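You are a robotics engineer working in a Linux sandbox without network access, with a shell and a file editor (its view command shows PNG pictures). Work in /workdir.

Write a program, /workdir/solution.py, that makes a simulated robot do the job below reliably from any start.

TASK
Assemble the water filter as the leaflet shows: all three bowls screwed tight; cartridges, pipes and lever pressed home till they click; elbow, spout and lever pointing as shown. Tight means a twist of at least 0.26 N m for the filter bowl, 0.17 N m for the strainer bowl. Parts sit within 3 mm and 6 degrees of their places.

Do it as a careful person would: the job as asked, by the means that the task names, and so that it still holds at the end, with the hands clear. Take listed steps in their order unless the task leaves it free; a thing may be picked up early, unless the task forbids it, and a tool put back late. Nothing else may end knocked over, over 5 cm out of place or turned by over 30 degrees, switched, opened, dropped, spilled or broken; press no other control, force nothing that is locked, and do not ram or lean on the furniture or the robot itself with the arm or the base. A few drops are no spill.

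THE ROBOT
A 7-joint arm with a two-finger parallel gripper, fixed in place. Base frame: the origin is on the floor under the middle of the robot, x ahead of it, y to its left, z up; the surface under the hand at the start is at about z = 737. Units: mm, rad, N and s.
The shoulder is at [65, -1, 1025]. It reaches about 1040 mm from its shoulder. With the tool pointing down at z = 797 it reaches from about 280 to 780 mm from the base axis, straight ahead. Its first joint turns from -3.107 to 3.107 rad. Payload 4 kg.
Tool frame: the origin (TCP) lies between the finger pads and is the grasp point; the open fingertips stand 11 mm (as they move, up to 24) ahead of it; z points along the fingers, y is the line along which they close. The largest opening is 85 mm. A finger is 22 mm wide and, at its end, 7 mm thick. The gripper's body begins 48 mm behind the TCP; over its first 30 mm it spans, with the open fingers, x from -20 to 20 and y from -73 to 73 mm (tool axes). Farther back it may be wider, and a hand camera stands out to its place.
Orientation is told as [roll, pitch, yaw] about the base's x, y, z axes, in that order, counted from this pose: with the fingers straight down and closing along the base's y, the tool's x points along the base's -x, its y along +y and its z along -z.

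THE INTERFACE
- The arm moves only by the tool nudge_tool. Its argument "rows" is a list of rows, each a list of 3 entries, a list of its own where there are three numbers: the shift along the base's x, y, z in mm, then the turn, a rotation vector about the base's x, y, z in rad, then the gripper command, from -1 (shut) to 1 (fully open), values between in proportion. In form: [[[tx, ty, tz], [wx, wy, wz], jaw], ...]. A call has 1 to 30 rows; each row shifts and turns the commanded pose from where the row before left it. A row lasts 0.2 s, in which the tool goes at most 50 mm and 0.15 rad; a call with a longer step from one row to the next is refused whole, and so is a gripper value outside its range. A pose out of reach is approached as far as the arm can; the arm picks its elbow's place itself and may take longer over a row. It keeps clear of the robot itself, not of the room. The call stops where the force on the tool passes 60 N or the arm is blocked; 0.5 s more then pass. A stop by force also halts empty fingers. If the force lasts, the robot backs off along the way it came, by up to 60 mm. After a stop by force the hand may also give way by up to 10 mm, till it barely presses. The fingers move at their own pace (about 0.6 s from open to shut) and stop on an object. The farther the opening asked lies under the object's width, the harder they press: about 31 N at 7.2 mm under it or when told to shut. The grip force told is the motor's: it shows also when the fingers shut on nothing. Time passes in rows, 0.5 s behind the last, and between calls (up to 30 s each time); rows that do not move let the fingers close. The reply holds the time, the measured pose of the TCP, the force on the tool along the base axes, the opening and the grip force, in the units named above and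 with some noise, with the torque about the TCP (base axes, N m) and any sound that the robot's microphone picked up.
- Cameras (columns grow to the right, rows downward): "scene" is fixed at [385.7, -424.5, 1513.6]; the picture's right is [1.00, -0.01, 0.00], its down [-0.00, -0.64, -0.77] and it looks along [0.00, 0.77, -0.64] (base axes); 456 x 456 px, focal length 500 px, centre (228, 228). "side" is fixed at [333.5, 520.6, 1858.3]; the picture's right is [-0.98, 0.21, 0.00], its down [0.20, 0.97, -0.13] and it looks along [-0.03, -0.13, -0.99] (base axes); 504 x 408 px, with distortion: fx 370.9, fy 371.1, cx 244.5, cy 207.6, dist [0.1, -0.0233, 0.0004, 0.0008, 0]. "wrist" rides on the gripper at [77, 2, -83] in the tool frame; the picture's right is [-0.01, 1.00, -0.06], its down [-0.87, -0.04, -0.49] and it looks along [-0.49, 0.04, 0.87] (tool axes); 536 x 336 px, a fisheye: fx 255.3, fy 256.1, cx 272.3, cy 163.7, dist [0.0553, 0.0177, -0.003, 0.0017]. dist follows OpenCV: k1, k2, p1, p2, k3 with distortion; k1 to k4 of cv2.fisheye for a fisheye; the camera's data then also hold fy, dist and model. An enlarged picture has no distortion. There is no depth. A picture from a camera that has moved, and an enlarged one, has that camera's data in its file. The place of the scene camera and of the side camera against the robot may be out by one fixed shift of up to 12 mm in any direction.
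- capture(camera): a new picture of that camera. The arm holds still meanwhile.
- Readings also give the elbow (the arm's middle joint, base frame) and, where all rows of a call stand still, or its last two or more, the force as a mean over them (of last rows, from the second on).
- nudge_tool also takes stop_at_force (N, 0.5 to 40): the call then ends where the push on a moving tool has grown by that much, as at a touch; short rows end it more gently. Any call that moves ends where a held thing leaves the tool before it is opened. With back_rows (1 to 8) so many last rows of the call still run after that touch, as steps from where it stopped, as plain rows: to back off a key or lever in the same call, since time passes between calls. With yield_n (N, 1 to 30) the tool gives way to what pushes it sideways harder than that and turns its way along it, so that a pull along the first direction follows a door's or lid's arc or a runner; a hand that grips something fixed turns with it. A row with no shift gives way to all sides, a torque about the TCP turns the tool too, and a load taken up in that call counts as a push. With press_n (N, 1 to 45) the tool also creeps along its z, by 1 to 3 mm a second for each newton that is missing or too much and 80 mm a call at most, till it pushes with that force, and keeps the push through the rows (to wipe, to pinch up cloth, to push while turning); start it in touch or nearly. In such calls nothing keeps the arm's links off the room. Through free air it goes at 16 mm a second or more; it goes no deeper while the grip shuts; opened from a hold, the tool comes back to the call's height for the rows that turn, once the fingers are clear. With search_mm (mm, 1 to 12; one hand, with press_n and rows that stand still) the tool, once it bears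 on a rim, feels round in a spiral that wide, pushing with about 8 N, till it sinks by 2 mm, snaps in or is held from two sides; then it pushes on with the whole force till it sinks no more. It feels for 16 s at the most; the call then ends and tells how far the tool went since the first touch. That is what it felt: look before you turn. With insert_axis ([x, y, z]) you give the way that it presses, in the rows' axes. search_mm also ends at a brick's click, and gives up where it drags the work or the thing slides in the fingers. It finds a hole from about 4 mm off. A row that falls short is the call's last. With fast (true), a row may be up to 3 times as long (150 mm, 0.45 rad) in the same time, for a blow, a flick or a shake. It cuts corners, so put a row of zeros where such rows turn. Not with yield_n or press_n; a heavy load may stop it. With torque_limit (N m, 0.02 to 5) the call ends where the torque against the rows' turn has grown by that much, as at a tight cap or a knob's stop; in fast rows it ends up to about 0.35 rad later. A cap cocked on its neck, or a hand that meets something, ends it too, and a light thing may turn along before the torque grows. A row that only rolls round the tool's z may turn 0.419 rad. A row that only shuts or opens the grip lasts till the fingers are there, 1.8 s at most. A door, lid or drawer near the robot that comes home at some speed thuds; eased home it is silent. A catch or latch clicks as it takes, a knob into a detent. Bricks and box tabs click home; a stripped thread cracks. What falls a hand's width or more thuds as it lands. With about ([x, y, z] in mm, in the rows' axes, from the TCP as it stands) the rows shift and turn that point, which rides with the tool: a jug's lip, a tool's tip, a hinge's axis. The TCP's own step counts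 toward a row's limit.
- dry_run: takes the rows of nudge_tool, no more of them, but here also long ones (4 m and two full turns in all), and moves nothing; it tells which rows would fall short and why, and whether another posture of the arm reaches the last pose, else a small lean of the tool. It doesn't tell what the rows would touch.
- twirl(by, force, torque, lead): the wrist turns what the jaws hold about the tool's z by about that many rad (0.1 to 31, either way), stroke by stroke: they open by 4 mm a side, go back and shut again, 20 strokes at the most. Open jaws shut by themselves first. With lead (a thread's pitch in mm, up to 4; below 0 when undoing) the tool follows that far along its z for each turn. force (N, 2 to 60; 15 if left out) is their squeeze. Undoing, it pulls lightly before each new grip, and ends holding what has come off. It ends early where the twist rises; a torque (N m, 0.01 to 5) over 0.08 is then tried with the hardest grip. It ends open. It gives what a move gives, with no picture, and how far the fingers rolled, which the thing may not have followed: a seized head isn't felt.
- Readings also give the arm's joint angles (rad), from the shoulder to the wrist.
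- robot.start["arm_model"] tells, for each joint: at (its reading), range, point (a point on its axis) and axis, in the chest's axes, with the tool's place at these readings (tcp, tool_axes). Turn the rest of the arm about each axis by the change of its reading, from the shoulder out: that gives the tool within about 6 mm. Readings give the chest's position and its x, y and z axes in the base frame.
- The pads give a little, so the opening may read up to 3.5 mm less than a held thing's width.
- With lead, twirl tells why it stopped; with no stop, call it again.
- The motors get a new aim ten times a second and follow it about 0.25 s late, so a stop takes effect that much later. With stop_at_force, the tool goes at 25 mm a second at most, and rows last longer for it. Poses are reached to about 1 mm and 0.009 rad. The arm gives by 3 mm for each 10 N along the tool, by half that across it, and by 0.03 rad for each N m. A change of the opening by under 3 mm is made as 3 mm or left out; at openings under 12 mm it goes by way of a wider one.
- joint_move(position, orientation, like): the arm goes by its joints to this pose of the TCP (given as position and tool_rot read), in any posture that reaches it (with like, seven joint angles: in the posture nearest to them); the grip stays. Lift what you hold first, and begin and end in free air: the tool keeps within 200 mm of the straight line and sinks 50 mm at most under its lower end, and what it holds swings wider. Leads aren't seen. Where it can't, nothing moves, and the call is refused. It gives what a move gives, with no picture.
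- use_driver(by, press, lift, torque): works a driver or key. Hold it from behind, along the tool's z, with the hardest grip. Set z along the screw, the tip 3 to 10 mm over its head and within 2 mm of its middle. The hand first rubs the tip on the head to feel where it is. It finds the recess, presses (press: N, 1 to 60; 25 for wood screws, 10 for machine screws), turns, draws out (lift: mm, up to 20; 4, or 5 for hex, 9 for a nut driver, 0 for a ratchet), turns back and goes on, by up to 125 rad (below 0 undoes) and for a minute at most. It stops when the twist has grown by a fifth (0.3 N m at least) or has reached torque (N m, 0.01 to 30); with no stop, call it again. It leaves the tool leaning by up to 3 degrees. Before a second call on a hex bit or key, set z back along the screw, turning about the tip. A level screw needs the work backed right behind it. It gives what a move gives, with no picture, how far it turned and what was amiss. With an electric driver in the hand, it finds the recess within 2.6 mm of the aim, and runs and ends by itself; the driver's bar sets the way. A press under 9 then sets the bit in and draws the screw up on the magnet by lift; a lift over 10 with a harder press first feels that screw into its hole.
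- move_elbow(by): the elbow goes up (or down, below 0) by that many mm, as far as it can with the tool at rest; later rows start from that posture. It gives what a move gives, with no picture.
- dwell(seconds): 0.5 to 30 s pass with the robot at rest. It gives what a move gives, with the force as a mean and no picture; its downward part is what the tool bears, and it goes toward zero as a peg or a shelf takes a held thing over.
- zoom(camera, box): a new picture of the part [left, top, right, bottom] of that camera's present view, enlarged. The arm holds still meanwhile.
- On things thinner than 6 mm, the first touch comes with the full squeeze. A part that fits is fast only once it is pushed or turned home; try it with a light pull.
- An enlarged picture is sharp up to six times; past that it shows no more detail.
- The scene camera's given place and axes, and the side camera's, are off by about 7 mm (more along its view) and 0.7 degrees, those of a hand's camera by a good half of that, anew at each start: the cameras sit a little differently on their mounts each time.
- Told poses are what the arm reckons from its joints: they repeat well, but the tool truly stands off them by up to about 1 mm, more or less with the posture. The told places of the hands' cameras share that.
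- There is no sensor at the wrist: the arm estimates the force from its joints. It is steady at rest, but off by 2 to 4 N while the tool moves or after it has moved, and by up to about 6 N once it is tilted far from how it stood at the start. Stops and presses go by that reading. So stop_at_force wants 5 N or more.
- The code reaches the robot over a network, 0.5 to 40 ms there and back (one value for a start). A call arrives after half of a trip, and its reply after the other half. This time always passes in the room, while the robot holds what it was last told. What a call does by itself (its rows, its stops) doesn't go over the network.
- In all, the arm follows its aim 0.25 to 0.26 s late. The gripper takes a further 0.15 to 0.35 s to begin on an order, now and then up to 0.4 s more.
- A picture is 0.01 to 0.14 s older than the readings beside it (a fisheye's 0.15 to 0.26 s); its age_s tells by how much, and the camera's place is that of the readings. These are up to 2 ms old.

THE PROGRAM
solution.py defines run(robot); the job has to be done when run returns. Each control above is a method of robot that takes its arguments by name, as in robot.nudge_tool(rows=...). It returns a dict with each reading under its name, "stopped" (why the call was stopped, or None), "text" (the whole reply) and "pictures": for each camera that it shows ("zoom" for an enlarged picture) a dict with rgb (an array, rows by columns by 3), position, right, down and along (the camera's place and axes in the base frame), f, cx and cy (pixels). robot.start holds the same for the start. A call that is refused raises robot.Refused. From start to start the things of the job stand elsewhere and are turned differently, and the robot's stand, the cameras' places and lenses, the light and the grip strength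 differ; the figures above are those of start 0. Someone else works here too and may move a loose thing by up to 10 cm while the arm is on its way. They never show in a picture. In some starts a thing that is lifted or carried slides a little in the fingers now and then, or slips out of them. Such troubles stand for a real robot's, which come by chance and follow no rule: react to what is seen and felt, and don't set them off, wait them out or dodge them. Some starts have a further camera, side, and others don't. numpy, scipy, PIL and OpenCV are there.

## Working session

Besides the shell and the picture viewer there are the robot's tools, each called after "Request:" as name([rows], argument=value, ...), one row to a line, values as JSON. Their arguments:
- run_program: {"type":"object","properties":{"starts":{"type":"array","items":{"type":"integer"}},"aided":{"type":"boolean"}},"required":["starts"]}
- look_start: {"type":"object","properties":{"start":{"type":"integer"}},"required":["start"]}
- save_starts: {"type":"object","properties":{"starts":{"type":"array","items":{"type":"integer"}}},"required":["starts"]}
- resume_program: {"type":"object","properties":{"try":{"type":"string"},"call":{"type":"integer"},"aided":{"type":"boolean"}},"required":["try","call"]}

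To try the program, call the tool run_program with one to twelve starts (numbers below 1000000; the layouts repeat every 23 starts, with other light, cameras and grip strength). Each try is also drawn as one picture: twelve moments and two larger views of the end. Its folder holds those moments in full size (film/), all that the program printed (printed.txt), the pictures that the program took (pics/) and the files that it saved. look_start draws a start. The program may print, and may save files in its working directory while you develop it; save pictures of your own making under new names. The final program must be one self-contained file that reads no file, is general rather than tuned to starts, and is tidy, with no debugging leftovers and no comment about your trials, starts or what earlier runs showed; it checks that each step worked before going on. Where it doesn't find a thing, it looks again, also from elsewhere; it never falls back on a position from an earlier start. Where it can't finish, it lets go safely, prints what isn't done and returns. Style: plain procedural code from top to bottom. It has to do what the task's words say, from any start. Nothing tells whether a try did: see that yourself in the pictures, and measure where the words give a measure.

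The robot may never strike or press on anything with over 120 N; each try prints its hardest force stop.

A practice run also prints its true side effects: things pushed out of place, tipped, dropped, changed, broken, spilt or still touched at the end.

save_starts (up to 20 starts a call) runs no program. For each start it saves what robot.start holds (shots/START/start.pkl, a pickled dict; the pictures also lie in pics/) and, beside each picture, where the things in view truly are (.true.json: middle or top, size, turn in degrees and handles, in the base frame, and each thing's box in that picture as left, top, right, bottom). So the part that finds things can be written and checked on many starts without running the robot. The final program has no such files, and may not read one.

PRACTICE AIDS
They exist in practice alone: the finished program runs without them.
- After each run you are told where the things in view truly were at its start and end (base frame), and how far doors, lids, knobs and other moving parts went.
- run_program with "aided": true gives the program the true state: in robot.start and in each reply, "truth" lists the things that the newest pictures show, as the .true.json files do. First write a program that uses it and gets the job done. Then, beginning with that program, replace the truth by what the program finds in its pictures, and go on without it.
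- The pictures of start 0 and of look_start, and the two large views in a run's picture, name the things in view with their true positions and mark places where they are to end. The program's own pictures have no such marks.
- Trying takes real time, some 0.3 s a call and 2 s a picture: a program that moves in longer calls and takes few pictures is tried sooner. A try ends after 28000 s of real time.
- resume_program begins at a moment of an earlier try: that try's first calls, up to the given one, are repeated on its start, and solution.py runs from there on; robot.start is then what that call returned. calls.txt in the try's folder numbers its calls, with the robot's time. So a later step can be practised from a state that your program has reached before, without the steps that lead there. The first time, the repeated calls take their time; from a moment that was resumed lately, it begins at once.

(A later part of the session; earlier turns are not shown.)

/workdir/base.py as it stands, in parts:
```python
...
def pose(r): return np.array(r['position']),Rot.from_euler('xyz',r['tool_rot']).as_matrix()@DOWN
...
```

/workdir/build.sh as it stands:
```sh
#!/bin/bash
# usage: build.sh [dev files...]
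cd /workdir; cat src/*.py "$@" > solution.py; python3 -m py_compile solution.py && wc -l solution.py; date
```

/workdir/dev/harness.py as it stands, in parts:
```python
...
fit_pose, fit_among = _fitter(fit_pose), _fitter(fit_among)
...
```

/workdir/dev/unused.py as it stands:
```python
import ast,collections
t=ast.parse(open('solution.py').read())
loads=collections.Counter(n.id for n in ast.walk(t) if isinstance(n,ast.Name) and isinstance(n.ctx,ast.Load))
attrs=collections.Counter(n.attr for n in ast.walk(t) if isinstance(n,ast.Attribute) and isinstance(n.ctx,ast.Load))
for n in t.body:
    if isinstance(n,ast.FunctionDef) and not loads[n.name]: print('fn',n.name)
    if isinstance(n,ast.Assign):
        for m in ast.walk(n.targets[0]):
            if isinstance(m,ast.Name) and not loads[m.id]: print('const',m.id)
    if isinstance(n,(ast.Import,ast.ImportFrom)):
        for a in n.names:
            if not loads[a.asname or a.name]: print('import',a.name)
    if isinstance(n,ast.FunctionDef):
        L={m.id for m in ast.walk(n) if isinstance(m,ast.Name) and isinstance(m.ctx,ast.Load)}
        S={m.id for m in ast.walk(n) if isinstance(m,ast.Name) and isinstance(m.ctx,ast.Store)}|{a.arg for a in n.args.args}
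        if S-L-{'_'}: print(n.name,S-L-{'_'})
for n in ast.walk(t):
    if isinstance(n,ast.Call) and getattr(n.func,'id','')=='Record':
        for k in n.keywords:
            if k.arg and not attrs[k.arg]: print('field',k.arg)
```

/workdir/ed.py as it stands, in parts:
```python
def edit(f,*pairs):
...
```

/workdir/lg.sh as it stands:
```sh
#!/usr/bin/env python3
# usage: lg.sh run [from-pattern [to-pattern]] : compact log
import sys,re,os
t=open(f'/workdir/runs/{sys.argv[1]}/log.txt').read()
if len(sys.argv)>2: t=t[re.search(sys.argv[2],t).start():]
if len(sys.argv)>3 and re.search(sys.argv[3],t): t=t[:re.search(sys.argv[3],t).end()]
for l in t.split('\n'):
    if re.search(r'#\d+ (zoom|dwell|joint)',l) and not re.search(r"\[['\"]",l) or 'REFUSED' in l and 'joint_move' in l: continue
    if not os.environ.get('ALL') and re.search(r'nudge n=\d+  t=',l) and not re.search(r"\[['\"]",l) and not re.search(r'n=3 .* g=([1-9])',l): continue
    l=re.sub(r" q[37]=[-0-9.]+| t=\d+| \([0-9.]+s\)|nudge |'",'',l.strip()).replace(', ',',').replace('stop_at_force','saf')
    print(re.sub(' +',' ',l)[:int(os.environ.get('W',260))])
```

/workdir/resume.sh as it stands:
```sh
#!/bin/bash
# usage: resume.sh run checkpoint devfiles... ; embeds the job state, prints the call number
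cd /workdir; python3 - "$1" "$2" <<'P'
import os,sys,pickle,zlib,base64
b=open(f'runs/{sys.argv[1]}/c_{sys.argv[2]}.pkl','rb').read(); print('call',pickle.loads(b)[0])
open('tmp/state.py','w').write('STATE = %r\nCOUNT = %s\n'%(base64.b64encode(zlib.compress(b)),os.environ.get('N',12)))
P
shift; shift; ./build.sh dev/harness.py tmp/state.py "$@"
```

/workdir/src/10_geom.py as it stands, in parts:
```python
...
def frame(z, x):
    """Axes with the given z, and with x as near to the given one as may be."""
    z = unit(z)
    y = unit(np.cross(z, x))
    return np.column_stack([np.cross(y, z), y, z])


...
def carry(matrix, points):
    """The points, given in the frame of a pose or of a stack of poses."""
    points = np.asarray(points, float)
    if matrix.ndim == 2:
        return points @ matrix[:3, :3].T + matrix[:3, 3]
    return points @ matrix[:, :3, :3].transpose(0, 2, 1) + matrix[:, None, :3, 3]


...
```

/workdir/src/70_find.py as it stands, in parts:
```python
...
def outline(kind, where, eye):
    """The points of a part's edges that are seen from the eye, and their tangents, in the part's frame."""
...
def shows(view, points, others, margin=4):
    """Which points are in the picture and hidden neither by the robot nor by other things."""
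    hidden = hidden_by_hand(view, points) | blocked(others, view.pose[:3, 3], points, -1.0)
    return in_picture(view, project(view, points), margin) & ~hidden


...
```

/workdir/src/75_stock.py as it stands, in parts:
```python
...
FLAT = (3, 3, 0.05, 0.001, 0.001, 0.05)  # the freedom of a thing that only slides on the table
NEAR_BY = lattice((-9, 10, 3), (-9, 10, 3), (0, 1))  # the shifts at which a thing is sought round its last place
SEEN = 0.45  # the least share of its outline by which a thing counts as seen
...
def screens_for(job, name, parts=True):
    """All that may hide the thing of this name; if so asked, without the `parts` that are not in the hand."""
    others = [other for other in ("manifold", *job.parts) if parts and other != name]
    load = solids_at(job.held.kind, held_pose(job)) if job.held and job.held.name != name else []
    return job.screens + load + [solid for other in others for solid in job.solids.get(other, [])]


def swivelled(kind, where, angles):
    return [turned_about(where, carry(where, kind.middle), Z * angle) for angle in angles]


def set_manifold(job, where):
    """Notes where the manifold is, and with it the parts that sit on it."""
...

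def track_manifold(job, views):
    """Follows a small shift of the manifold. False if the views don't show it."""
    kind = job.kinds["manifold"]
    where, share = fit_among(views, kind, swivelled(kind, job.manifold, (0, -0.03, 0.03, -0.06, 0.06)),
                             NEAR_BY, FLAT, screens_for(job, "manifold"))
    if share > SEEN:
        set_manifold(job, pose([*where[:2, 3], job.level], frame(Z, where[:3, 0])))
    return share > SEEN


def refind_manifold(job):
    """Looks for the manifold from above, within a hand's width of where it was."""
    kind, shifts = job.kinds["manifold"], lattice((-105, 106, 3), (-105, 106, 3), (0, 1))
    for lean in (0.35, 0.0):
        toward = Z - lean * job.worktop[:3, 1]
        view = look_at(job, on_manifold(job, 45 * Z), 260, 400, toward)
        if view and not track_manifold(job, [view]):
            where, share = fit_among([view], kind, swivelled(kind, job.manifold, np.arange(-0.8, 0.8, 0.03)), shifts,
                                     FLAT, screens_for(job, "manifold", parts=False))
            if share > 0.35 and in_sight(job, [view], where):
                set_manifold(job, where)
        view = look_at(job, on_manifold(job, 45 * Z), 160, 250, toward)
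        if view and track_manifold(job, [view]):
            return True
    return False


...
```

```bash
cd /workdir && cat src/85_hand.py; cat dev/harness.py dev/full.py
```

```text
# ---------------------------------------------------------------- taking and leaving parts

SQUEEZE = {"seal ring": 2.2, "strainer gauze": 5.0}  # mm under the width
FIRM = 9.0  # the same for rigid parts


def stand_still(job, count, **options):
    reply = job.robot.nudge_tool(rows=[[[0, 0, 0], [0, 0, 0], job.jaw]] * count, **options)
    note(job, reply, None if options else job.aim, braced=True)


def set_jaws(job, opening):
    job.jaw = float(np.clip(2 * opening / FULL_OPENING - 1, -1, 1))
    stand_still(job, 3)


def drawn_back(job, tool):
    """Where the open hand best goes to get clear of a part: steeply up, or else back along its fingers."""
    balls = np.vstack([finger_balls(job.opening), hand_balls(job, job.opening)])
    ways = [np.array([shifted(tool, unit(way_out(tool) - back * tool[:3, 2]) * far) for far in range(10, 61, 10)])
            for back in (0, 1, 6)]
    return max(ways, key=lambda way: min(gaps_of(job, balls, way, ("table",)).min(), 2))[-1]


def rise(job):
    return glide(job, drawn_back(job, job.aim), 14)


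def hold(job, part, where):
    """Notes that a part is in the hand, at this pose."""
    job.held, job.within = part, inverse(job.tool) @ where
    job.load = np.column_stack([carry(job.within, part.kind.balls[:, :3]), part.kind.balls[:, 3]])
    part.racked = part.seated = False
    set_pose(job, part, None)


def held_pose(job):
    return job.tool @ job.within


def roomy_opening(job, part, where, tool, width):
    """The widest opening, within reason, at which the fingers clear what is round a part."""
    tools = np.array([shifted(tool, way_out(tool) * height) for height in (0, 20, 40)])
    for spare in (22, 16, 12):
        opening = min(width + spare, FULL_OPENING)
        balls = np.vstack([finger_balls(opening), hand_balls(job, opening)])
        gap = gaps_of(job, balls, tools, (part.name, "table")).min()
        if gap > 5 and clears_part(job, part.kind, inverse(where) @ tool, opening):
            return opening
    return width + 8


def reach_for(job, part, where, grip):
    """Brings the open fingers round a part, with a last look on the way. Gives the part's pose, or None."""
    tool = where @ grip.hold
    set_jaws(job, roomy_opening(job, part, where, tool, grip.width))
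    if not travel(job, drawn_back(job, tool)):
        return None
    rest(job)
    view = snap(job, part.last, part.kind.size + 15)
    seen, share = fit_pose([view], part.kind, where, (0.7, 0.7, 0.01, 0.001, 0.001, 0.02), screens_for(job, part.name))
    if share < 0.36:
        return None
    if not glide(job, seen @ grip.hold, 12, stop_at_force=9):
        rise(job)
        return None
    return seen


def touch_round(job, width):
    """Shuts the fingers across a ring so lightly that it still fits over its neck, which may take a few goes."""
    asked = width - 1.6
    set_jaws(job, asked)
    for _ in range(3):
        miss = width - 1.35 - job.opening
        if not 0.4 < abs(miss) < 3:
            break
        set_jaws(job, width + 12)
        asked += 0.6 * miss
        set_jaws(job, asked)


def grasp(job, part, where, grip):
    """Grips a part. False if it isn't there, or isn't held."""
    begun = grip.askew or grip
    where = reach_for(job, part, where, begun)
    if where is None:
        return False
    if "ring" in part.name and grip.width > 30:
        touch_round(job, grip.width)
    else:
        set_jaws(job, grip.width - SQUEEZE.get(part.name.rstrip(" 12"), FIRM))
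    if abs(job.opening + 1 - grip.width) > 4:
        set_jaws(job, max(job.opening, begun.width) + 8)
        rise(job)
        return False
    hold(job, part, where @ begun.hold @ inverse(grip.hold))
    job.grip, job.gripped = grip, job.opening
    return True


def see_in_hand(job):
    """Measures how the held part sits between the fingers. False if it is no longer there."""
    rest(job)
    kind, where = job.held.kind, held_pose(job)
    if job.opening < job.gripped - 4 and job.opening < (job.jaw + 1) * FULL_OPENING / 2 + 1.5:
        return False
    middle = carry(where, kind.balls[:, :3].mean(0))
    views = [snap(job, middle, kind.size + 25)] + second_view(job, middle, kind.size + 25)
    squash = (job.grip.width - job.opening) / 56 if "ring" in job.held.name and job.opening > 30 else 0.0
    oval = np.diag([1 + 0.92 * squash, 1 - squash, 1, 1])
    pads, others = job.tool @ pose(14 * Z), screens_for(job, job.held.name)
    shifts = lattice((-15, 16, 2.5), (0, 1), (-15, 16, 2.5)) @ pads[:3, :3].T
    by_hub = job.held.name in ("inlet elbow", "tap lever")
    skew, yaws = (0.03, np.arange(-5, 6) * 0.08) if by_hub else (0.008, [])
    stayed = fit_pose(views, kind, where @ oval, (0.8, 0.5, 0.8, skew, 0.6 / kind.size, skew), others, pads)
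    for most in (8, 30):
        swivels = [pads[:3, 1] * 0.06 * k for k in sorted(range(-most, most + 1), key=abs)]
        poses = [turned_about(where, pads[:3, 3], swivel) @ oval for swivel in swivels]
        poses += [where @ pose(axes=turn(Z * yaw)) for yaw in yaws]
        slid = fit_among(views, kind, poses, shifts, (1.5, 0.5, 1.5, skew, 0.05, skew), others, pads)
        if max(slid[1], stayed[1]) > 0.5:
            break
    where, share = slid if slid[1] > stayed[1] + (0.04 if slid[1] > SURE else 0.15) else stayed
    if share > 0.5:
        hold(job, job.held, where @ inverse(oval))
    job.yaw_seen = not by_hub or share > 0.5 and shows(views[0], carry(where, kind.spots[-3:]), others).all()
    return share > 0.6 or "ring" not in job.held.name


def let_go(job):
    """Opens the fingers and lifts them off the part."""
    part, where = job.held, held_pose(job)
    set_jaws(job, roomy_opening(job, part, where, job.tool, job.opening + 1))
    job.held, job.load = None, np.zeros((0, 4))
    set_pose(job, part, where)
    rise(job)


def give_up_for_lost(job):
    """Notes that the held part has left the fingers somewhere under the hand."""
    part = job.held
    part.strayed, part.last = True, np.array([*job.tool[:2, 3], job.level])
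    job.held, job.load = None, np.zeros((0, 4))
    rest(job, 3)


def hover(job, goals, extra, height):
    """Brings the held part over the handiest of some poses, and makes sure how it sits. Gives that pose, or None."""
    part = job.held
    for _ in range(4 if len(goals) else 0):
        tools = np.array(goals) @ inverse(job.within)
        turning = [np.linalg.norm(difference(job.tool, tool)[1]) for tool in tools]
        costs = np.min([pose_costs(job, part, tools, job.opening, leeway) + leeway for leeway in (0, 2)], 0)
        costs += extra + 0.05 * np.array(turning)
        usable = (k for k in np.argsort(costs)[:6] if np.isfinite(costs[k]))
        best = next((k for k in usable if plan_way(job, shifted(tools[k], Z * height)) is not None), None)
        if best is None:
            return None
        arrived = travel(job, shifted(tools[best], Z * height))
        if not see_in_hand(job):
            give_up_for_lost(job)
            return None
        if not arrived:
            unlike = np.array([np.linalg.norm(difference(tools[best], tool)[1]) for tool in tools])
            extra = extra + 4 * np.maximum(1 - unlike, 0)
        elif apart(part.kind, held_pose(job), shifted(goals[best], Z * height)) < 5:
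            return goals[best]
    return None


def lead_to(job, where, step=12.0, **options):
    """Takes the held part straight to a pose."""
    return glide(job, where @ inverse(job.within), step, **options)


def lay_down(job, planned=None):
    """Lays the held part on the worktop: at a planned pose, else at rest at a free spot, else as it is held."""
    part, where = job.held, held_pose(job)
    spots = free_spots(job, part)
    foot = np.array([*carry(where, part.kind.middle)[:2], lowest_point(part.kind, where)])
    at_rest = [like for spot in spots for lie in rests_at(job, part, spot) for like in likenesses(part, lie)]
    as_held = [spun @ shifted(where, -foot) for spot in spots for spun in spins(pose(spot), 12)]
    for poses in ([] if planned is None else [planned], at_rest, as_held):
        goal = hover(job, poses, 0.0, 25)
        if not job.held:
            return
        if goal is not None:
            if lead_to(job, shifted(goal, 5 * Z), stop_at_force=8):
                lead_to(job, shifted(goal, -0.5 * Z), 1.2, stop_at_force=7)
            break
    else:
        where = held_pose(job)
        lead_to(job, shifted(where, Z * (job.level - lowest_point(part.kind, where))), stop_at_force=7)
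    part.strayed = True
    let_go(job)


# ---- development harness
import pickle, time
np.set_printoptions(precision=2, suppress=True, linewidth=170)
_LOG = open('log.txt', 'w')
_N = [0, 0]; _FITS = open('fits.pkl', 'wb')
TRUTH = {}
def log(*a):
    print(*a, file=_LOG, flush=True)
_enlarge = enlarge
def enlarge(job, camera, middle, half):
    v = _enlarge(job, camera, middle, half)
    v.n = _N[0]
    d = dict(vars(v)); d['rgb'] = cv2.imencode('.png', v.rgb)[1]; d['camera'] = camera; d['truth'] = TRUTH.get('last')
    d['tag'] = '/'.join(f.name for f in traceback.extract_stack()[-5:-2])
    pickle.dump(d, open('v%04d.pkl' % _N[0], 'wb'))
    return v
class Spy:
    def __init__(s, robot):
        s.r = robot; s.start = robot.start; s.Refused = robot.Refused
    def __getattr__(s, name):
        def call(**kw):
            t = time.time()
            try:
                r = getattr(s.r, name)(**kw)
            except s.Refused as e:
                log('   REFUSED', name, e); raise
            _N[0] += 1
            TRUTH['last'] = r.get('truth')
            o = {k: v for k, v in kw.items() if k not in ('rows', 'camera', 'box')}
            if name == 'joint_move': o = 'dq=%.2f dp=%s' % (np.abs(np.array(kw['like']) - r['joint angles']).max(), (np.array(r['position']) - kw['position']).round(1))
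            if 'position' in r:
                known = ('stops so far', 'clock', 'position', 'tool_rot', 'wrist_force', 'moment', 'width', 'gripper_force', 'joint angles', 'elbow', 'chest', 'joints allow', 'mean force')
                extra = [l for l in r['text'].split('\n') if not l.startswith(known)]
                log('   #%d %s n=%d %s t=%.0f p=%s F=%s M=%s w=%s g=%s q3=%.2f q7=%.2f %s (%.1fs)' % (_N[0], name[:5], len(kw.get('rows', [])), o or '', r['clock'], r['position'], r.get('mean force', r['wrist_force']), r['moment'], r['width'], r['gripper_force'], r['joint angles'][2], r['joint angles'][6], extra or '', time.time() - t))
            else:
                log('   #%d %s %s' % (_N[0], name, r['text'] if name != 'zoom' else ''))
            return r
        return call
import sys, base64, zlib, traceback
def _fitter(fn):
    def fit(views, kind, guess, *a, **k):
        w, q = fn(views, kind, guess, *a, **k)
        f = sys._getframe(1); who = f.f_code.co_name
        g = guess if isinstance(guess, np.ndarray) else guess[0]
        if who not in ('search', 'fit_among') and not (who == 'recheck' and q > 0.5):
            log('  fit %s%s v%s q=%.2f d=%s rot=%s' % (who, ' ' + f.f_locals['part'].name if who == 'recheck' else '', [v.n for v in views], q, (carry(w, kind.middle) - carry(g, kind.middle)).round(1), difference(g, w)[1].round(2).tolist()))
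            pickle.dump((who, [v.n for v in views], guess if isinstance(guess, np.ndarray) else guess[0], w, q), _FITS); _FITS.flush()
            for v in views:
                if q < getattr(v, 'best', 0): continue
                v.best = q; im = v.rgb[..., ::-1].copy()
                for p in project(v, carry(w, outline(kind, w, v.pose[:3, 3])[0])): cv2.circle(im, tuple(int(c) for c in np.clip(p * 8, -9e4, 9e4)), 8, (0, 255, 0), -1, cv2.LINE_AA, 3)
                cv2.imwrite('f%04d.jpg' % v.n, im)
        return w, q
    return fit
fit_pose, fit_among = _fitter(fit_pose), _fitter(fit_among)
def _traced(fn):
    def call(job, *a, **k):
        r = fn(job, *a, **k); n = fn.__name__; part = a[0] if a and hasattr(a[0], 'name') else None
        s = r if isinstance(r, (bool, np.bool_, type(None), str, float)) else 'ok'
        if n == 'plan_moves': s = [(round(float(m.cost), 1), 'tilt %.0f w %.0f' % (np.degrees(angle_between(m.grip.hold[:3, 2], -Z)), m.grip.width), m.final) for m in r[:1]]
        if n == 'examine' and part.pose is not None:
            w = inverse(job.manifold) @ part.pose; s = '%s off %s foot %.1f tilt %.1f yaw %.1f' % (r, (w[:2, 3] / job.scale - a[1].place).round(1), w[2, 3] / job.scale, np.degrees(angle_between(w[:3, 2], Z)), np.degrees(bearing(w[:3, 0])))
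        if n == 'clear_sweep': s = '%.2f' % r[1]
        if n == 'put_on_seat' and job.held: s = '%s foot %s' % (r, ((inverse(job.manifold) @ held_pose(job))[:3, 3] / job.scale - [*a[0].place, 0]).round(1))
        if not (n in _QUIET and s is not None and s): log('>', n, part.name if part else '', s, '@%d' % _N[0])
        return r
    return call
_QUIET = ('travel', 'look_at', 'hover', 'inspect', 'reach_for', 'locate', 'grasp', 'see_in_hand', 'track_manifold', 'find_manifold', 'measure_manifold')
for _n in _QUIET + ('plan_moves', 'examine', 'put_on_seat', 'lay_down', 'refind_manifold', 'give_up_for_lost', 'screw_tight', 'point_and_press', 'push_from_above', 'make_room', 'press', 'clear_sweep'):
    if _n in globals(): globals()[_n] = _traced(globals()[_n])
def checkpoint(job, name):
    d = {k: v for k, v in vars(job).items() if k not in ('robot', 'reply')}
    d['lenses'] = {k: dict(c, rgb=np.zeros(c['rgb'].shape, 'u1')) for k, c in d['lenses'].items()}
    open('c_%s.pkl' % name, 'wb').write(pickle.dumps((_N[0], d))); log('== checkpoint', name, _N[0], 'real %.0f' % (time.time() - _T0))
_T0 = time.time()
def resumed(robot):
    n, d = pickle.loads(zlib.decompress(base64.b64decode(STATE)))
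    job = Record(**d); job.robot = Spy(robot); _N[0] = n
    job.kinds = kit_shapes(job.scale)
    for p in job.parts.values(): p.kind = job.kinds[p.name.rstrip(' 12')]; p.misses = 0
    rest(job)
    return job
def peek(job, name, near=None):
    if TRUTH.get('last') is None: return
    job.robot.capture(camera='scene')
    for t in TRUTH['last'] or []:
        if t['name'] in name and (near is None or np.linalg.norm(near - t['centre']) < 50): log('  TRUE', t['name'], (carry(inverse(job.manifold), t['centre']) / job.scale).round(1), 'foot %.1f' % ((t['foot_top_z'][0] - job.level) / job.scale), 'tilt', t['tilt'], 'yaw %.0f' % (t['yaw'] - np.degrees(bearing(job.manifold[:3, 0]))))
_begin, _do_step, _run = begin, do_step, run
def begin(robot): return _begin(Spy(robot))
def do_step(job, seat):
    k = [s is seat for s in STEPS].index(True); checkpoint(job, str(k)); m = job.manifold
    ok = _do_step(job, seat)
    d = difference(m, job.manifold)
    log('STEP', k, seat.kind, ok, 'manifold moved %.1f mm %.1f deg' % (np.linalg.norm(d[0]), np.degrees(d[1][2])))
    for p in job.parts.values():
        if p.seated and seat.kind in p.name and np.linalg.norm(p.pose[:2, 3] - seat_pose(job, seat, 0)[:2, 3]) < 40: peek(job, p.name, p.last)
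    return ok
if 'STATE' in globals():
    def run(robot):
        job = resumed(robot); k = sum(p.seated for p in job.parts.values())
        for seat in STEPS[k:k + COUNT]:
            if not do_step(job, seat): break
        stand_clear(job)
```

```bash
cd /workdir && diff <(cat tmp/src_027/*.py) <(cat src/*.py) | head -220; ls runs | tail -30; df -h /workdir | tail -1
```

```text
382,383c382,383
< def swing_to(job, joints):
<     """Goes straight to some joint angles: by the joints, or where that is refused, piece by piece by rows."""
---
> def by_joints(job, joints):
>     """Has the robot find its own way to some joint angles. False if it refuses."""
386,390c386,402
<     way = tool_at(job.arm, joint_way(job.joints, joints))[:0:-2][::-1]
<     for piece in np.array_split(way, min(len(way), 4)):
<         try:
<             note(job, job.robot.joint_move(position=tool[:3, 3].tolist(), orientation=angles.tolist(),
<                                            like=joints.tolist()), tool)
---
>     try:
>         reply = job.robot.joint_move(position=tool[:3, 3].tolist(), orientation=angles.tolist(), like=joints.tolist())
>     except job.robot.Refused:
>         return False
>     note(job, reply, tool)
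>     return True
> 
> 
> def swing_to(job, joints):
>     """Goes to some joint angles. False if it doesn't get there.
> 
>     The robot's own way may swing a load into things, so a load is led straight by rows, as is a move that it refuses.
>     Rows let the elbow drift, which is set right piece by piece.
>     """
>     way = joint_way(job.joints, joints)[:0:-2][::-1]
>     for piece in np.array_split(way, len(way) // 9 + 1):
>         if not job.held and by_joints(job, joints):
392,395c404,408
<         except job.robot.Refused:
<             if not follow(job, piece):
<                 break
<     shift, vector = difference(job.tool, tool)
---
>         if follow(job, tool_at(job.arm, piece)) and np.abs(job.joints - piece[-1]).max() > 0.15:
>             by_joints(job, piece[-1])
>         if job.reply["stopped"]:
>             break
>     shift, vector = difference(job.tool, tool_at(job.arm, joints[None])[0])
473,474c486,487
<     """Takes the camera to see a point, from as near to the direction `toward` as it can."""
<     sight = frame([-0.24, 0, 0.97], X)
---
>     """Takes the camera to see a point, from as near to the direction `toward` as it can, and past any load."""
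>     sight = frame([-0.24, 0.55 if job.held else 0, 0.97], X)
1177,1180c1190,1194
< def screens_for(job, name):
<     """All that may hide the thing of this name."""
<     others = [other for other in ("manifold", *job.parts) if other != name]
<     return job.screens + [solid for other in others for solid in job.solids.get(other, [])]
---
> def screens_for(job, name, parts=True):
>     """All that may hide the thing of this name; if so asked, without the `parts` that are not in the hand."""
>     others = [other for other in ("manifold", *job.parts) if parts and other != name]
>     load = solids_at(job.held.kind, held_pose(job)) if job.held and job.held.name != name else []
>     return job.screens + load + [solid for other in others for solid in job.solids.get(other, [])]
1208c1222
<     kind = job.kinds["manifold"]
---
>     kind, shifts = job.kinds["manifold"], lattice((-105, 106, 3), (-105, 106, 3), (0, 1))
1213,1215c1227,1229
<             where, share = fit_among([view], kind, swivelled(kind, job.manifold, np.arange(-0.8, 0.8, 0.03)),
<                                      lattice((-105, 106, 3), (-105, 106, 3), (0, 1)), FLAT, job.screens)
<             if share > 0.35:
---
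>             where, share = fit_among([view], kind, swivelled(kind, job.manifold, np.arange(-0.8, 0.8, 0.03)), shifts,
>                                      FLAT, screens_for(job, "manifold", parts=False))
>             if share > 0.35 and in_sight(job, [view], where):
1319c1333
<     """Measures a loose part's pose from near by. True if it is plain to see.
---
>     """Measures a loose part's pose from near by. True if it is plain to see, and is not its twin on the manifold.
1331c1345,1346
<     if share < SEEN:
---
>     twins = [other for other in job.parts.values() if other.seated and other.kind.size == part.kind.size]
>     if share < SEEN or any(np.linalg.norm(twin.last - carry(where, part.kind.middle)) < 15 for twin in twins):
1591a1607,1628
> 
> def plan_shove(job, part):
>     """The poses of a level push, square or aslant, by which the shut fingertips give a part more room; or None."""
>     leans = [turn(side * lean) @ FINGERS_DOWN for side in ring_points(1, 0, 8) for lean in (0.1, 0.4, 0.7)]
>     hands = np.array([spun @ pose(-fingertip(0) * Z) for axes in leans for spun in spins(pose(axes=axes), 12)])
>     elsewhere, plans = set(job.solids) - {part.name}, []
>     for side in bearing(part.pose[:3, 2]) + np.arange(4) * np.pi / 2:
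>         starts = pose([*part.last[:2], max(part.last[2] - 6, job.level + 4)], turn(Z * side)) @ hands
>         for _ in range(60):
>             starts[gaps_of(job, finger_balls(0), starts, elsewhere) < 5, :3, 3] -= 2 * heading(side)
>         touches = shifted(starts, 7 * heading(side))
>         first = np.where(gaps_of(job, hand_balls(job, 0), touches) > 3, pose_costs(job, part, starts, 0), np.inf)
>         for slant in (0, -0.3, 0.3, -0.6, 0.6):
>             way = 60 * heading(side + slant)
>             path = np.array([shifted(part.pose, way * far) for far in np.linspace(0, 1, 4)])
>             room = gaps_of(job, part.kind.balls, path, ("table", part.name))
>             if room.min() > room[0] - 3 and carry(inverse(job.worktop), part.last + 3 * way)[1] > job.extent[0][1]:
>                 costs = first + pose_costs(job, part, shifted(touches, way), 0) + abs(slant) - room[-1] / 5
>                 k = costs.argmin()
>                 plans.append(Record(cost=costs[k], poses=(starts[k], touches[k], shifted(touches[k], way))))
>     return min((plan for plan in plans if np.isfinite(plan.cost)), key=lambda plan: plan.cost, default=None)
> 
1717a1755
>     job.yaw_seen = not by_hub or share > 0.5 and shows(views[0], carry(where, kind.spots[-3:]), others).all()
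1946c1984
<     """Lays aside the loose part that is nearest to one that can't be gripped."""
---
>     """Lays aside the loose part that is nearest to one that can't be gripped, or else pushes that one into the open."""
1953a1992,2000
>     shove = not part.racked and plan_shove(job, part)
>     if shove:
>         start, touch, end = shove.poses
>         set_jaws(job, 0.0)
>         if travel(job, shifted(start, 60 * way_out(start))):
>             if all(glide(job, tool, 10, stop_at_force=9) for tool in (start, touch, end)):
>                 glide(job, shifted(end, (start - touch)[:3, 3]), stop_at_force=9)
>             set_pose(job, part, shifted(part.pose, (end - touch)[:3, 3]))
>             rise(job)
1962c2009
<         if seat.how == "click" and held_true(move.grip) and abs(yaw_missing(job, seat, where)) < 0.04:
---
>         if seat.how == "click" and held_true(move.grip) and job.yaw_seen and abs(yaw_missing(job, seat, where)) < 0.04:
2003,2004c2050
<     upright = angle_between(part.pose[:3, 2], Z) < 0.08
<     return np.linalg.norm(off) < 2.6 and upright and abs(yaw_missing(job, seat, part.pose)) < 0.1
---
>     return np.linalg.norm(off) < 2.6 and angle_between(part.pose[:3, 2], Z) < 0.08
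2035c2081
<             if abs(missing) < 0.2 and held_true(plan.grip):
---
>             if abs(missing) < 0.2 and job.yaw_seen and held_true(plan.grip):
2187c2233,2236
<     print("Not done: " + ", ".join(seat.kind for seat in left) if left else "The water filter is assembled.")
---
>     faults = [seat.kind + " (clicked home askew)" for seat in STEPS[:len(STEPS) - len(left)]
>               if seat.yaws and abs(yaw_missing(job, seat, job.parts[seat.kind].pose)) > 0.1]
>     faults += [seat.kind for seat in left]
>     print("Not done: " + ", ".join(faults) if faults else "The water filter is assembled.")
024_start0
025_start31
025_start32
025_start33
025_start34
025_start35
025_start36
025_start37
025_start38
025_start39
025_start40
025_start41
025_start43
026_start36
027_start58
027_start59
027_start60
027_start61
027_start62
027_start63
027_start64
027_start65
027_start66
027_start67
027_start68
027_start70
028_start64
029_start70
030_start70
031_start70
/dev/vda        252G   12G   70G  15% /
```

```bash
cd /workdir && python - <<'P'
exec(open('ed.py').read())
edit('src/75_stock.py',
(('def track_manifold(job, views):','def refind_manifold(job):'),
'''def place_manifold(job, views, yaws, shifts, others, least):
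    """Seeks the manifold at some turns and shifts from its last pose. True if enough of it is seen to tell."""
    kind = job.kinds["manifold"]
    where, share = fit_among(views, kind, swivelled(kind, job.manifold, yaws), shifts, FLAT, others)
    shown = [shows(view, carry(where, outline(kind, where, view.pose[:3, 3])[0]), others) for view in views]
    found = share > least and np.concatenate(shown).sum() > 70
    if found:
        set_manifold(job, pose([*where[:2, 3], job.level], frame(Z, where[:3, 0])))
    return found


def track_manifold(job, views):
    """Follows a small shift of the manifold. False if the views don't show it."""
    return place_manifold(job, views, (0, -0.03, 0.03, -0.06, 0.06), NEAR_BY, screens_for(job, "manifold"), SEEN)


'''),
('''            where, share = fit_among([view], kind, swivelled(kind, job.manifold, np.arange(-0.8, 0.8, 0.03)), shifts,
                                     FLAT, screens_for(job, "manifold", parts=False))
            if share > 0.35 and in_sight(job, [view], where):
                set_manifold(job, where)
''','''            place_manifold(job, [view], np.arange(-0.8, 0.8, 0.03), shifts, screens_for(job, "manifold", False), 0.35)
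'''))
P
sed -n 40,80p src/75_stock.py; cat ed.py
```

```text
            set_pose(job, part, where @ inverse(job.manifold) @ part.pose)
    job.manifold = where
    job.solids["manifold"] = solids_at(job.kinds["manifold"], where)


def place_manifold(job, views, yaws, shifts, others, least):
    """Seeks the manifold at some turns and shifts from its last pose. True if enough of it is seen to tell."""
    kind = job.kinds["manifold"]
    where, share = fit_among(views, kind, swivelled(kind, job.manifold, yaws), shifts, FLAT, others)
    shown = [shows(view, carry(where, outline(kind, where, view.pose[:3, 3])[0]), others) for view in views]
    found = share > least and np.concatenate(shown).sum() > 70
    if found:
        set_manifold(job, pose([*where[:2, 3], job.level], frame(Z, where[:3, 0])))
    return found


def track_manifold(job, views):
    """Follows a small shift of the manifold. False if the views don't show it."""
    return place_manifold(job, views, (0, -0.03, 0.03, -0.06, 0.06), NEAR_BY, screens_for(job, "manifold"), SEEN)


def refind_manifold(job):
    """Looks for the manifold from above, within a hand's width of where it was."""
    kind, shifts = job.kinds["manifold"], lattice((-105, 106, 3), (-105, 106, 3), (0, 1))
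    for lean in (0.35, 0.0):
        toward = Z - lean * job.worktop[:3, 1]
        view = look_at(job, on_manifold(job, 45 * Z), 260, 400, toward)
        if view and not track_manifold(job, [view]):
            place_manifold(job, [view], np.arange(-0.8, 0.8, 0.03), shifts, screens_for(job, "manifold", False), 0.35)
        view = look_at(job, on_manifold(job, 45 * Z), 160, 250, toward)
        if view and track_manifold(job, [view]):
            return True
    return False


def align_scene_camera(job):
    """Corrects the scene camera's pose, by the manifold as the hand's camera has measured it."""
    kind, told = job.kinds["manifold"], camera_pose(job.lenses["scene"])
    for places, radius, reach in (([0], 220, 45), ([-80, 80], 100, 3)):
        views = [snap_from_afar(job, on_manifold(job, (x, 0, 45)), radius) for x in places]
        shifts = lattice((-reach, reach + 1, 1.5), (-reach, reach + 1, 1.5), (0, 1)) @ told[:3, :3].T
def edit(f,*pairs):
    s=open(f).read()
    for a,b in pairs:
        if isinstance(a,tuple):
            i=s.index(a[0]); j=s.index(a[1],i+1) if a[1] else len(s); s=s[:i]+b+s[j:]
        else:
            assert a in s,a; s=s.replace(a,b)
    open(f,'w').write(s)
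```

```bash
cd /workdir && N=1 ./resume.sh 027_start70 5 dev/full.py; ls runs/027_start70 | grep -v '^[vf][0-9]' | head -30
```

```text
call 300
2344 solution.py
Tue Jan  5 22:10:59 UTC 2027
c_0.pkl
c_1.pkl
c_10.pkl
c_11.pkl
c_2.pkl
c_3.pkl
c_4.pkl
c_5.pkl
c_6.pkl
c_7.pkl
c_8.pkl
c_9.pkl
calls.txt
film.png
fits.pkl
log.txt
printed.txt
solution.py
```

Request:
resume_program(try="027_start70", call=300)

```text
start 70: the program ran to its end; ended at 902 s after 114 calls; force stops 0; side effects: none; picture: runs/032_start70/film.png
truly, at the start (base frame, mm): filter manifold middle [365.0, 326.0, 759.0], turned -39.0 degrees; seal ring middle [54.0, 495.0, 747.0], turned -48.0 degrees; seal ring middle [112.0, 430.0, 747.0], turned -48.0 degrees; strainer gauze middle [327.0, 185.0, 754.0], turned 39.0 degrees; white cartridge middle [189.0, 707.0, 748.0], turned -125.0 degrees; black cartridge middle [180.0, 505.0, 748.0], turned 42.0 degrees; filter bowl middle [122.0, 588.0, 760.0], turned 53.0 degrees; filter bowl middle [299.0, 669.0, 760.0], turned -122.0 degrees; strainer bowl middle [504.0, 75.0, 751.0], turned 100.0 degrees; link pipe middle [600.0, 189.0, 769.0], turned 134.0 degrees; inlet elbow middle [730.0, 323.0, 738.0], turned -107.0 degrees; curved spout middle [679.0, 203.0, 816.0], turned -46.0 degrees; tap lever middle [567.0, 27.0, 742.0], turned 79.0 degrees; leaflet middle [495.0, 474.0, 855.0], turned -40.0 degrees; seal rest middle [83.0, 463.0, 738.0], turned -48.0 degrees
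truly, at the end (base frame, mm): filter manifold middle [365.0, 327.0, 759.0], turned -39.0 degrees; seal ring middle [370.0, 352.0, 768.0], turned -41.0 degrees; seal ring middle [436.0, 299.0, 768.0], turned -42.0 degrees; strainer gauze middle [327.0, 185.0, 754.0], turned 39.0 degrees; white cartridge middle [370.0, 352.0, 815.0], turned -69.0 degrees; black cartridge middle [436.0, 299.0, 815.0], turned -86.0 degrees; filter bowl middle [370.0, 352.0, 826.0], turned 18.0 degrees; filter bowl middle [436.0, 299.0, 826.0], turned 154.0 degrees; strainer bowl middle [504.0, 75.0, 751.0], turned 100.0 degrees; link pipe middle [600.0, 189.0, 769.0], turned 134.0 degrees; inlet elbow middle [730.0, 323.0, 738.0], turned -107.0 degrees; curved spout middle [679.0, 203.0, 816.0], turned -46.0 degrees; tap lever middle [567.0, 27.0, 742.0], turned 79.0 degrees; leaflet middle [495.0, 474.0, 855.0], turned -40.0 degrees; pipe rack middle [658.0, 173.0, 743.0], turned -46.0 degrees
```

```bash
cd /workdir && ALL=1 W=190 ./lg.sh 032_start70 'checkpoint 5' 'clear_sweep' 2>/dev/null | cut -c1-190
```

```text
checkpoint 5 301 real 606
fit fit_near v[307,310] q=0.82 d=[0.5 0.3 0.1] rot=[-0.0,0.0,0.0]
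fit fit_near v[307,310] q=0.69 d=[ 2.4 3.2 -0.1] rot=[0.01,-0.01,0.0]
> plan_moves filter bowl 2 [(0.9,tilt 75 w 55,True)] @310
#311 n=3 p=[247.9,635.2,867.4] F=[-0.38,0.49,0.03] M=[0.04,-0.06,-0.01] w=77.5 g=0.1 
fit reach_for v[314] q=0.83 d=[ 0.1 -0.1 -0. ] rot=[0.0,-0.0,-0.01]
#315 n=5 {saf: 9} p=[281.8,639.4,763.1] F=[-0.4,2.5,0.7] M=[-0.19,0.02,-0.01] w=77.5 g=0.0 
#316 n=3 p=[281.4,639.3,763.0] F=[-0.74,2.15,0.82] M=[-0.16,0.01,-0.02] w=54.8 g=65.0 
#317 n=7 {saf: 12} p=[267.9,647.3,821.7] F=[0.9,2.3,-0.4] M=[-0.27,0.19,-0.19] w=54.8 g=64.4 
#318 n=8 p=[249.6,545.5,914.1] F=[0.9,2.4,0.8] M=[-0.25,0.3,0.1] w=54.8 g=63.9 
#319 n=8 p=[198.6,428.9,991.7] F=[0.9,0.3,-1.2] M=[-0.18,0.22,0.08] w=54.8 g=64.9 
#321 n=15 p=[321.3,366.4,991.4] F=[1.5,1.1,-0.2] M=[-0.08,0.36,0.16] w=54.8 g=64.3 
#323 n=14 p=[415.0,277.2,991.5] F=[0.4,1.7,-1.1] M=[-0.29,0.13,0.11] w=54.8 g=64.2 
#325 n=8 p=[357.7,284.1,963.0] F=[-0.2,0.5,-3.0] M=[0.06,-0.01,0.02] w=54.8 g=64.1 
#326 n=8 p=[437.7,294.1,1027.2] F=[-1.3,0.1,-3.2] M=[0.08,0.18,-0.24] w=54.8 g=64.1 
#328 n=3 p=[437.5,294.7,976.7] F=[-1.6,0.4,-2.1] M=[-0.09,0.09,-0.23] w=54.8 g=64.6 
fit see_in_hand v[330,331] q=0.85 d=[-0.2 -0.3 -0.2] rot=[-0.0,-0.01,-0.0]
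fit see_in_hand v[330,331] q=0.85 d=[-0.2 -0.3 -0.2] rot=[-0.0,-0.01,-0.0]
fit place_manifold v[332,333] q=0.00 d=[0. 0. 0.] rot=[0.0,0.0,0.0]
> track_manifold False @333
#334 n=14 p=[359.7,271.7,1013.4] F=[-0.2,0.5,-3.6] M=[0.12,0.31,0.06] w=54.8 g=63.9 
#335 n=12 p=[304.3,234.9,1032.4] F=[0.3,0.8,-2.9] M=[-0.05,0.41,-0.02] w=54.8 g=63.9 
#337 n=12 p=[264.7,184.6,1045.1] F=[0.3,-0.5,-3.2] M=[0.16,0.26,0.06] w=54.8 g=63.8 
fit place_manifold v[339] q=0.83 d=[-0.4 0.7 0. ] rot=[0.0,0.0,-0.0]
#340 n=5 p=[302.4,196.0,985.7] F=[0.1,0.9,-2.1] M=[-0.13,0.15,0.16] w=54.8 g=63.5 
#341 n=5 p=[333.6,212.8,908.8] F=[-0.5,0.4,-1.3] M=[-0.13,0.09,0.11] w=54.8 g=63.9 
fit place_manifold v[344] q=0.78 d=[-0.3 -0.4 -0. ] rot=[-0.0,0.0,0.0]
> refind_manifold True @344
#345 n=7 p=[415.8,276.2,992.2] F=[-0.6,1.2,-1.8] M=[-0.32,0.02,0.23] w=54.8 g=64.0 
#346 n=17 p=[362.2,286.7,968.8] F=[0.5,-0.3,-2.9] M=[0.06,0.12,0.13] w=54.8 g=63.9 
#348 n=16 p=[440.1,295.6,1035.2] F=[-0.4,0.2,-3.8] M=[0.17,0.36,-0.06] w=54.8 g=63.8 
#349 n=4 p=[436.6,295.7,976.7] F=[-0.4,-0.5,-4.3] M=[0.4,0.27,0.04] w=54.8 g=64.0 
fit see_in_hand v[351,352] q=0.86 d=[-0.2 0.2 0. ] rot=[-0.0,-0.0,-0.0]
fit see_in_hand v[351,352] q=0.87 d=[-0.3 0.3 -0.1] rot=[-0.0,-0.0,-0.0]
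fit place_manifold v[353,354] q=0.00 d=[0. 0. 0.] rot=[0.0,0.0,0.0]
> track_manifold False @354
#355 n=2 {saf: 9} p=[436.8,294.8,961.6] F=[0.3,0.2,-2.7] M=[-0.07,0.37,0.06] w=54.8 g=64.0 
#356 n=7 {saf: 9} p=[437.1,295.8,881.2] F=[-1.3,-0.1,-3.3] M=[0.17,0.37,-0.36] w=54.8 g=64.2 
fit see_in_hand v[358,359] q=0.86 d=[-0.2 -0.2 0. ] rot=[-0.0,0.0,-0.0]
fit see_in_hand v[358,359] q=0.86 d=[-0.2 -0.2 0. ] rot=[-0.0,-0.0,-0.0]
#360 n=1 {saf: 9} p=[437.2,295.7,874.9] F=[-1.1,-1.3,-2.9] M=[0.05,0.39,-0.39] w=54.8 g=63.9 
#361 n=9 {saf: 7} p=[437.2,295.1,867.4] F=[-0.8,-0.9,-0.5] M=[0.19,0.31,-0.2] w=54.8 g=63.8 
> put_on_seat True foot [-0.2 -0. 44.9] @361
#362 n=3 p=[437.2,295.1,867.4] F=[-1.23,0.29,-2.32] M=[0.14,0.32,-0.22] w=77.5 g=0.0 
#363 n=5 p=[437.0,296.1,926.3] F=[-0.2,-0.1,-2.9] M=[0.11,0.49,-0.16] w=77.5 g=0.0 
fit place_manifold v[373] q=0.75 d=[0.3 0.4 0. ] rot=[-0.0,0.0,0.0]
fit examine v[368,371,372] q=0.87 d=[-0.1 0.1 0.2] rot=[0.0,-0.01,-0.0]
> examine filter bowl 2 True off [-0. 0.3] foot 45.1 tilt 0.3 yaw -30.1 @373
> clear_sweep
```

```bash
cd /workdir && grep -E "#3(1[7-9]|2[0-9]|3[3-7]|4[0-9]) " runs/032_start70/log.txt | sed -E 's/F=.*q3/q3/' | cut -c1-170
```

```text
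   #317 nudge n=7 {'stop_at_force': 12} t=674 p=[267.9, 647.3, 821.7] q3=-0.02 q7=-0.58  (2.3s)
   #318 nudge n=8  t=688 p=[249.6, 545.5, 914.1] q3=-0.13 q7=-0.44  (9.9s)
   #319 nudge n=8  t=690 p=[198.6, 428.9, 991.7] q3=-0.24 q7=-0.27  (1.6s)
   #320 joint n=0 dq=0.03 dp=[ 0.3  0.3 -0.1] t=691 p=[198.4, 428.8, 991.3] q3=-0.03 q7=-0.18  (1.1s)
   #321 nudge n=15  t=694 p=[321.3, 366.4, 991.4] q3=0.25 q7=-0.95  (2.8s)
   #322 joint n=0 dq=0.00 dp=[-0.2 -0.1 -0. ] t=696 p=[321.6, 366.4, 991.6] q3=-0.01 q7=-1.04  (1.1s)
   #323 nudge n=14  t=699 p=[415.0, 277.2, 991.5] q3=0.27 q7=-1.76  (2.8s)
   #324 joint n=0 dq=0.01 dp=[0.1 0.5 0.2] t=701 p=[414.9, 277.6, 991.6] q3=0.01 q7=-1.85  (1.2s)
   #325 nudge n=8  t=703 p=[357.7, 284.1, 963.0] q3=-0.14 q7=-1.33  (2.0s)
   #326 nudge n=8  t=705 p=[437.7, 294.1, 1027.2] q3=-0.30 q7=-0.76  (2.0s)
   #327 joint n=0 dq=0.04 dp=[0.  0.1 0.1] t=706 p=[437.6, 294.6, 1027.2] q3=-0.04 q7=-0.69  (1.4s)
   #328 nudge n=3  t=707 p=[437.5, 294.7, 976.7] q3=-0.02 q7=-0.57  (1.1s)
   #329 dwell n=0 {'seconds': 0.5} t=708 p=[437.5, 294.8, 977.1] q3=-0.02 q7=-0.57  (0.8s)
   #333 zoom 
   #334 nudge n=14  t=717 p=[359.7, 271.7, 1013.4] q3=-0.14 q7=0.21  (5.5s)
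   #335 nudge n=12  t=720 p=[304.3, 234.9, 1032.4] q3=-0.26 q7=0.90  (2.3s)
   #336 joint n=0 dq=0.02 dp=[-0.  -0.1 -0.4] t=722 p=[304.4, 234.3, 1031.9] q3=-0.02 q7=0.96  (1.0s)
   #337 nudge n=12  t=724 p=[264.7, 184.6, 1045.1] q3=-0.11 q7=1.66  (2.5s)
   #340 nudge n=5  t=729 p=[302.4, 196.0, 985.7] q3=-0.16 q7=1.78  (2.8s)
   #341 nudge n=5  t=731 p=[333.6, 212.8, 908.8] q3=-0.21 q7=1.87  (1.5s)
   #342 joint n=0 dq=0.02 dp=[-0.4  0.  -0.2] t=732 p=[333.4, 212.7, 908.9] q3=-0.02 q7=1.95  (0.9s)
   #343 dwell n=0 {'seconds': 0.5} t=733 p=[333.7, 212.5, 908.7] q3=-0.02 q7=1.95  (0.7s)
   #344 zoom 
   #345 nudge n=7  t=744 p=[415.8, 276.2, 992.2] q3=0.03 q7=1.55  (7.2s)
   #346 nudge n=17  t=748 p=[362.2, 286.7, 968.8] q3=0.26 q7=0.55  (3.2s)
   #347 joint n=0 dq=0.01 dp=[ 0.  -0.6 -0.5] t=749 p=[361.9, 285.4, 968.9] q3=0.00 q7=0.46  (1.2s)
   #348 nudge n=16  t=753 p=[440.1, 295.6, 1035.2] q3=0.12 q7=-0.55  (3.1s)
   #349 nudge n=4  t=754 p=[436.6, 295.7, 976.7] q3=0.11 q7=-0.54  (1.0s)
```

```bash
cd /workdir && awk 'length>120' src/*.py; ./build.sh; python dev/unused.py; rm -rf tmp/src_033; cp -r src tmp/src_033; ./build.sh dev/harness.py dev/full.py
```

```text
2239 solution.py
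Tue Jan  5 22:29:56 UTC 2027
refind_manifold {'kind'}
fn run
2342 solution.py
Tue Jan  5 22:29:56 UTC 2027
```

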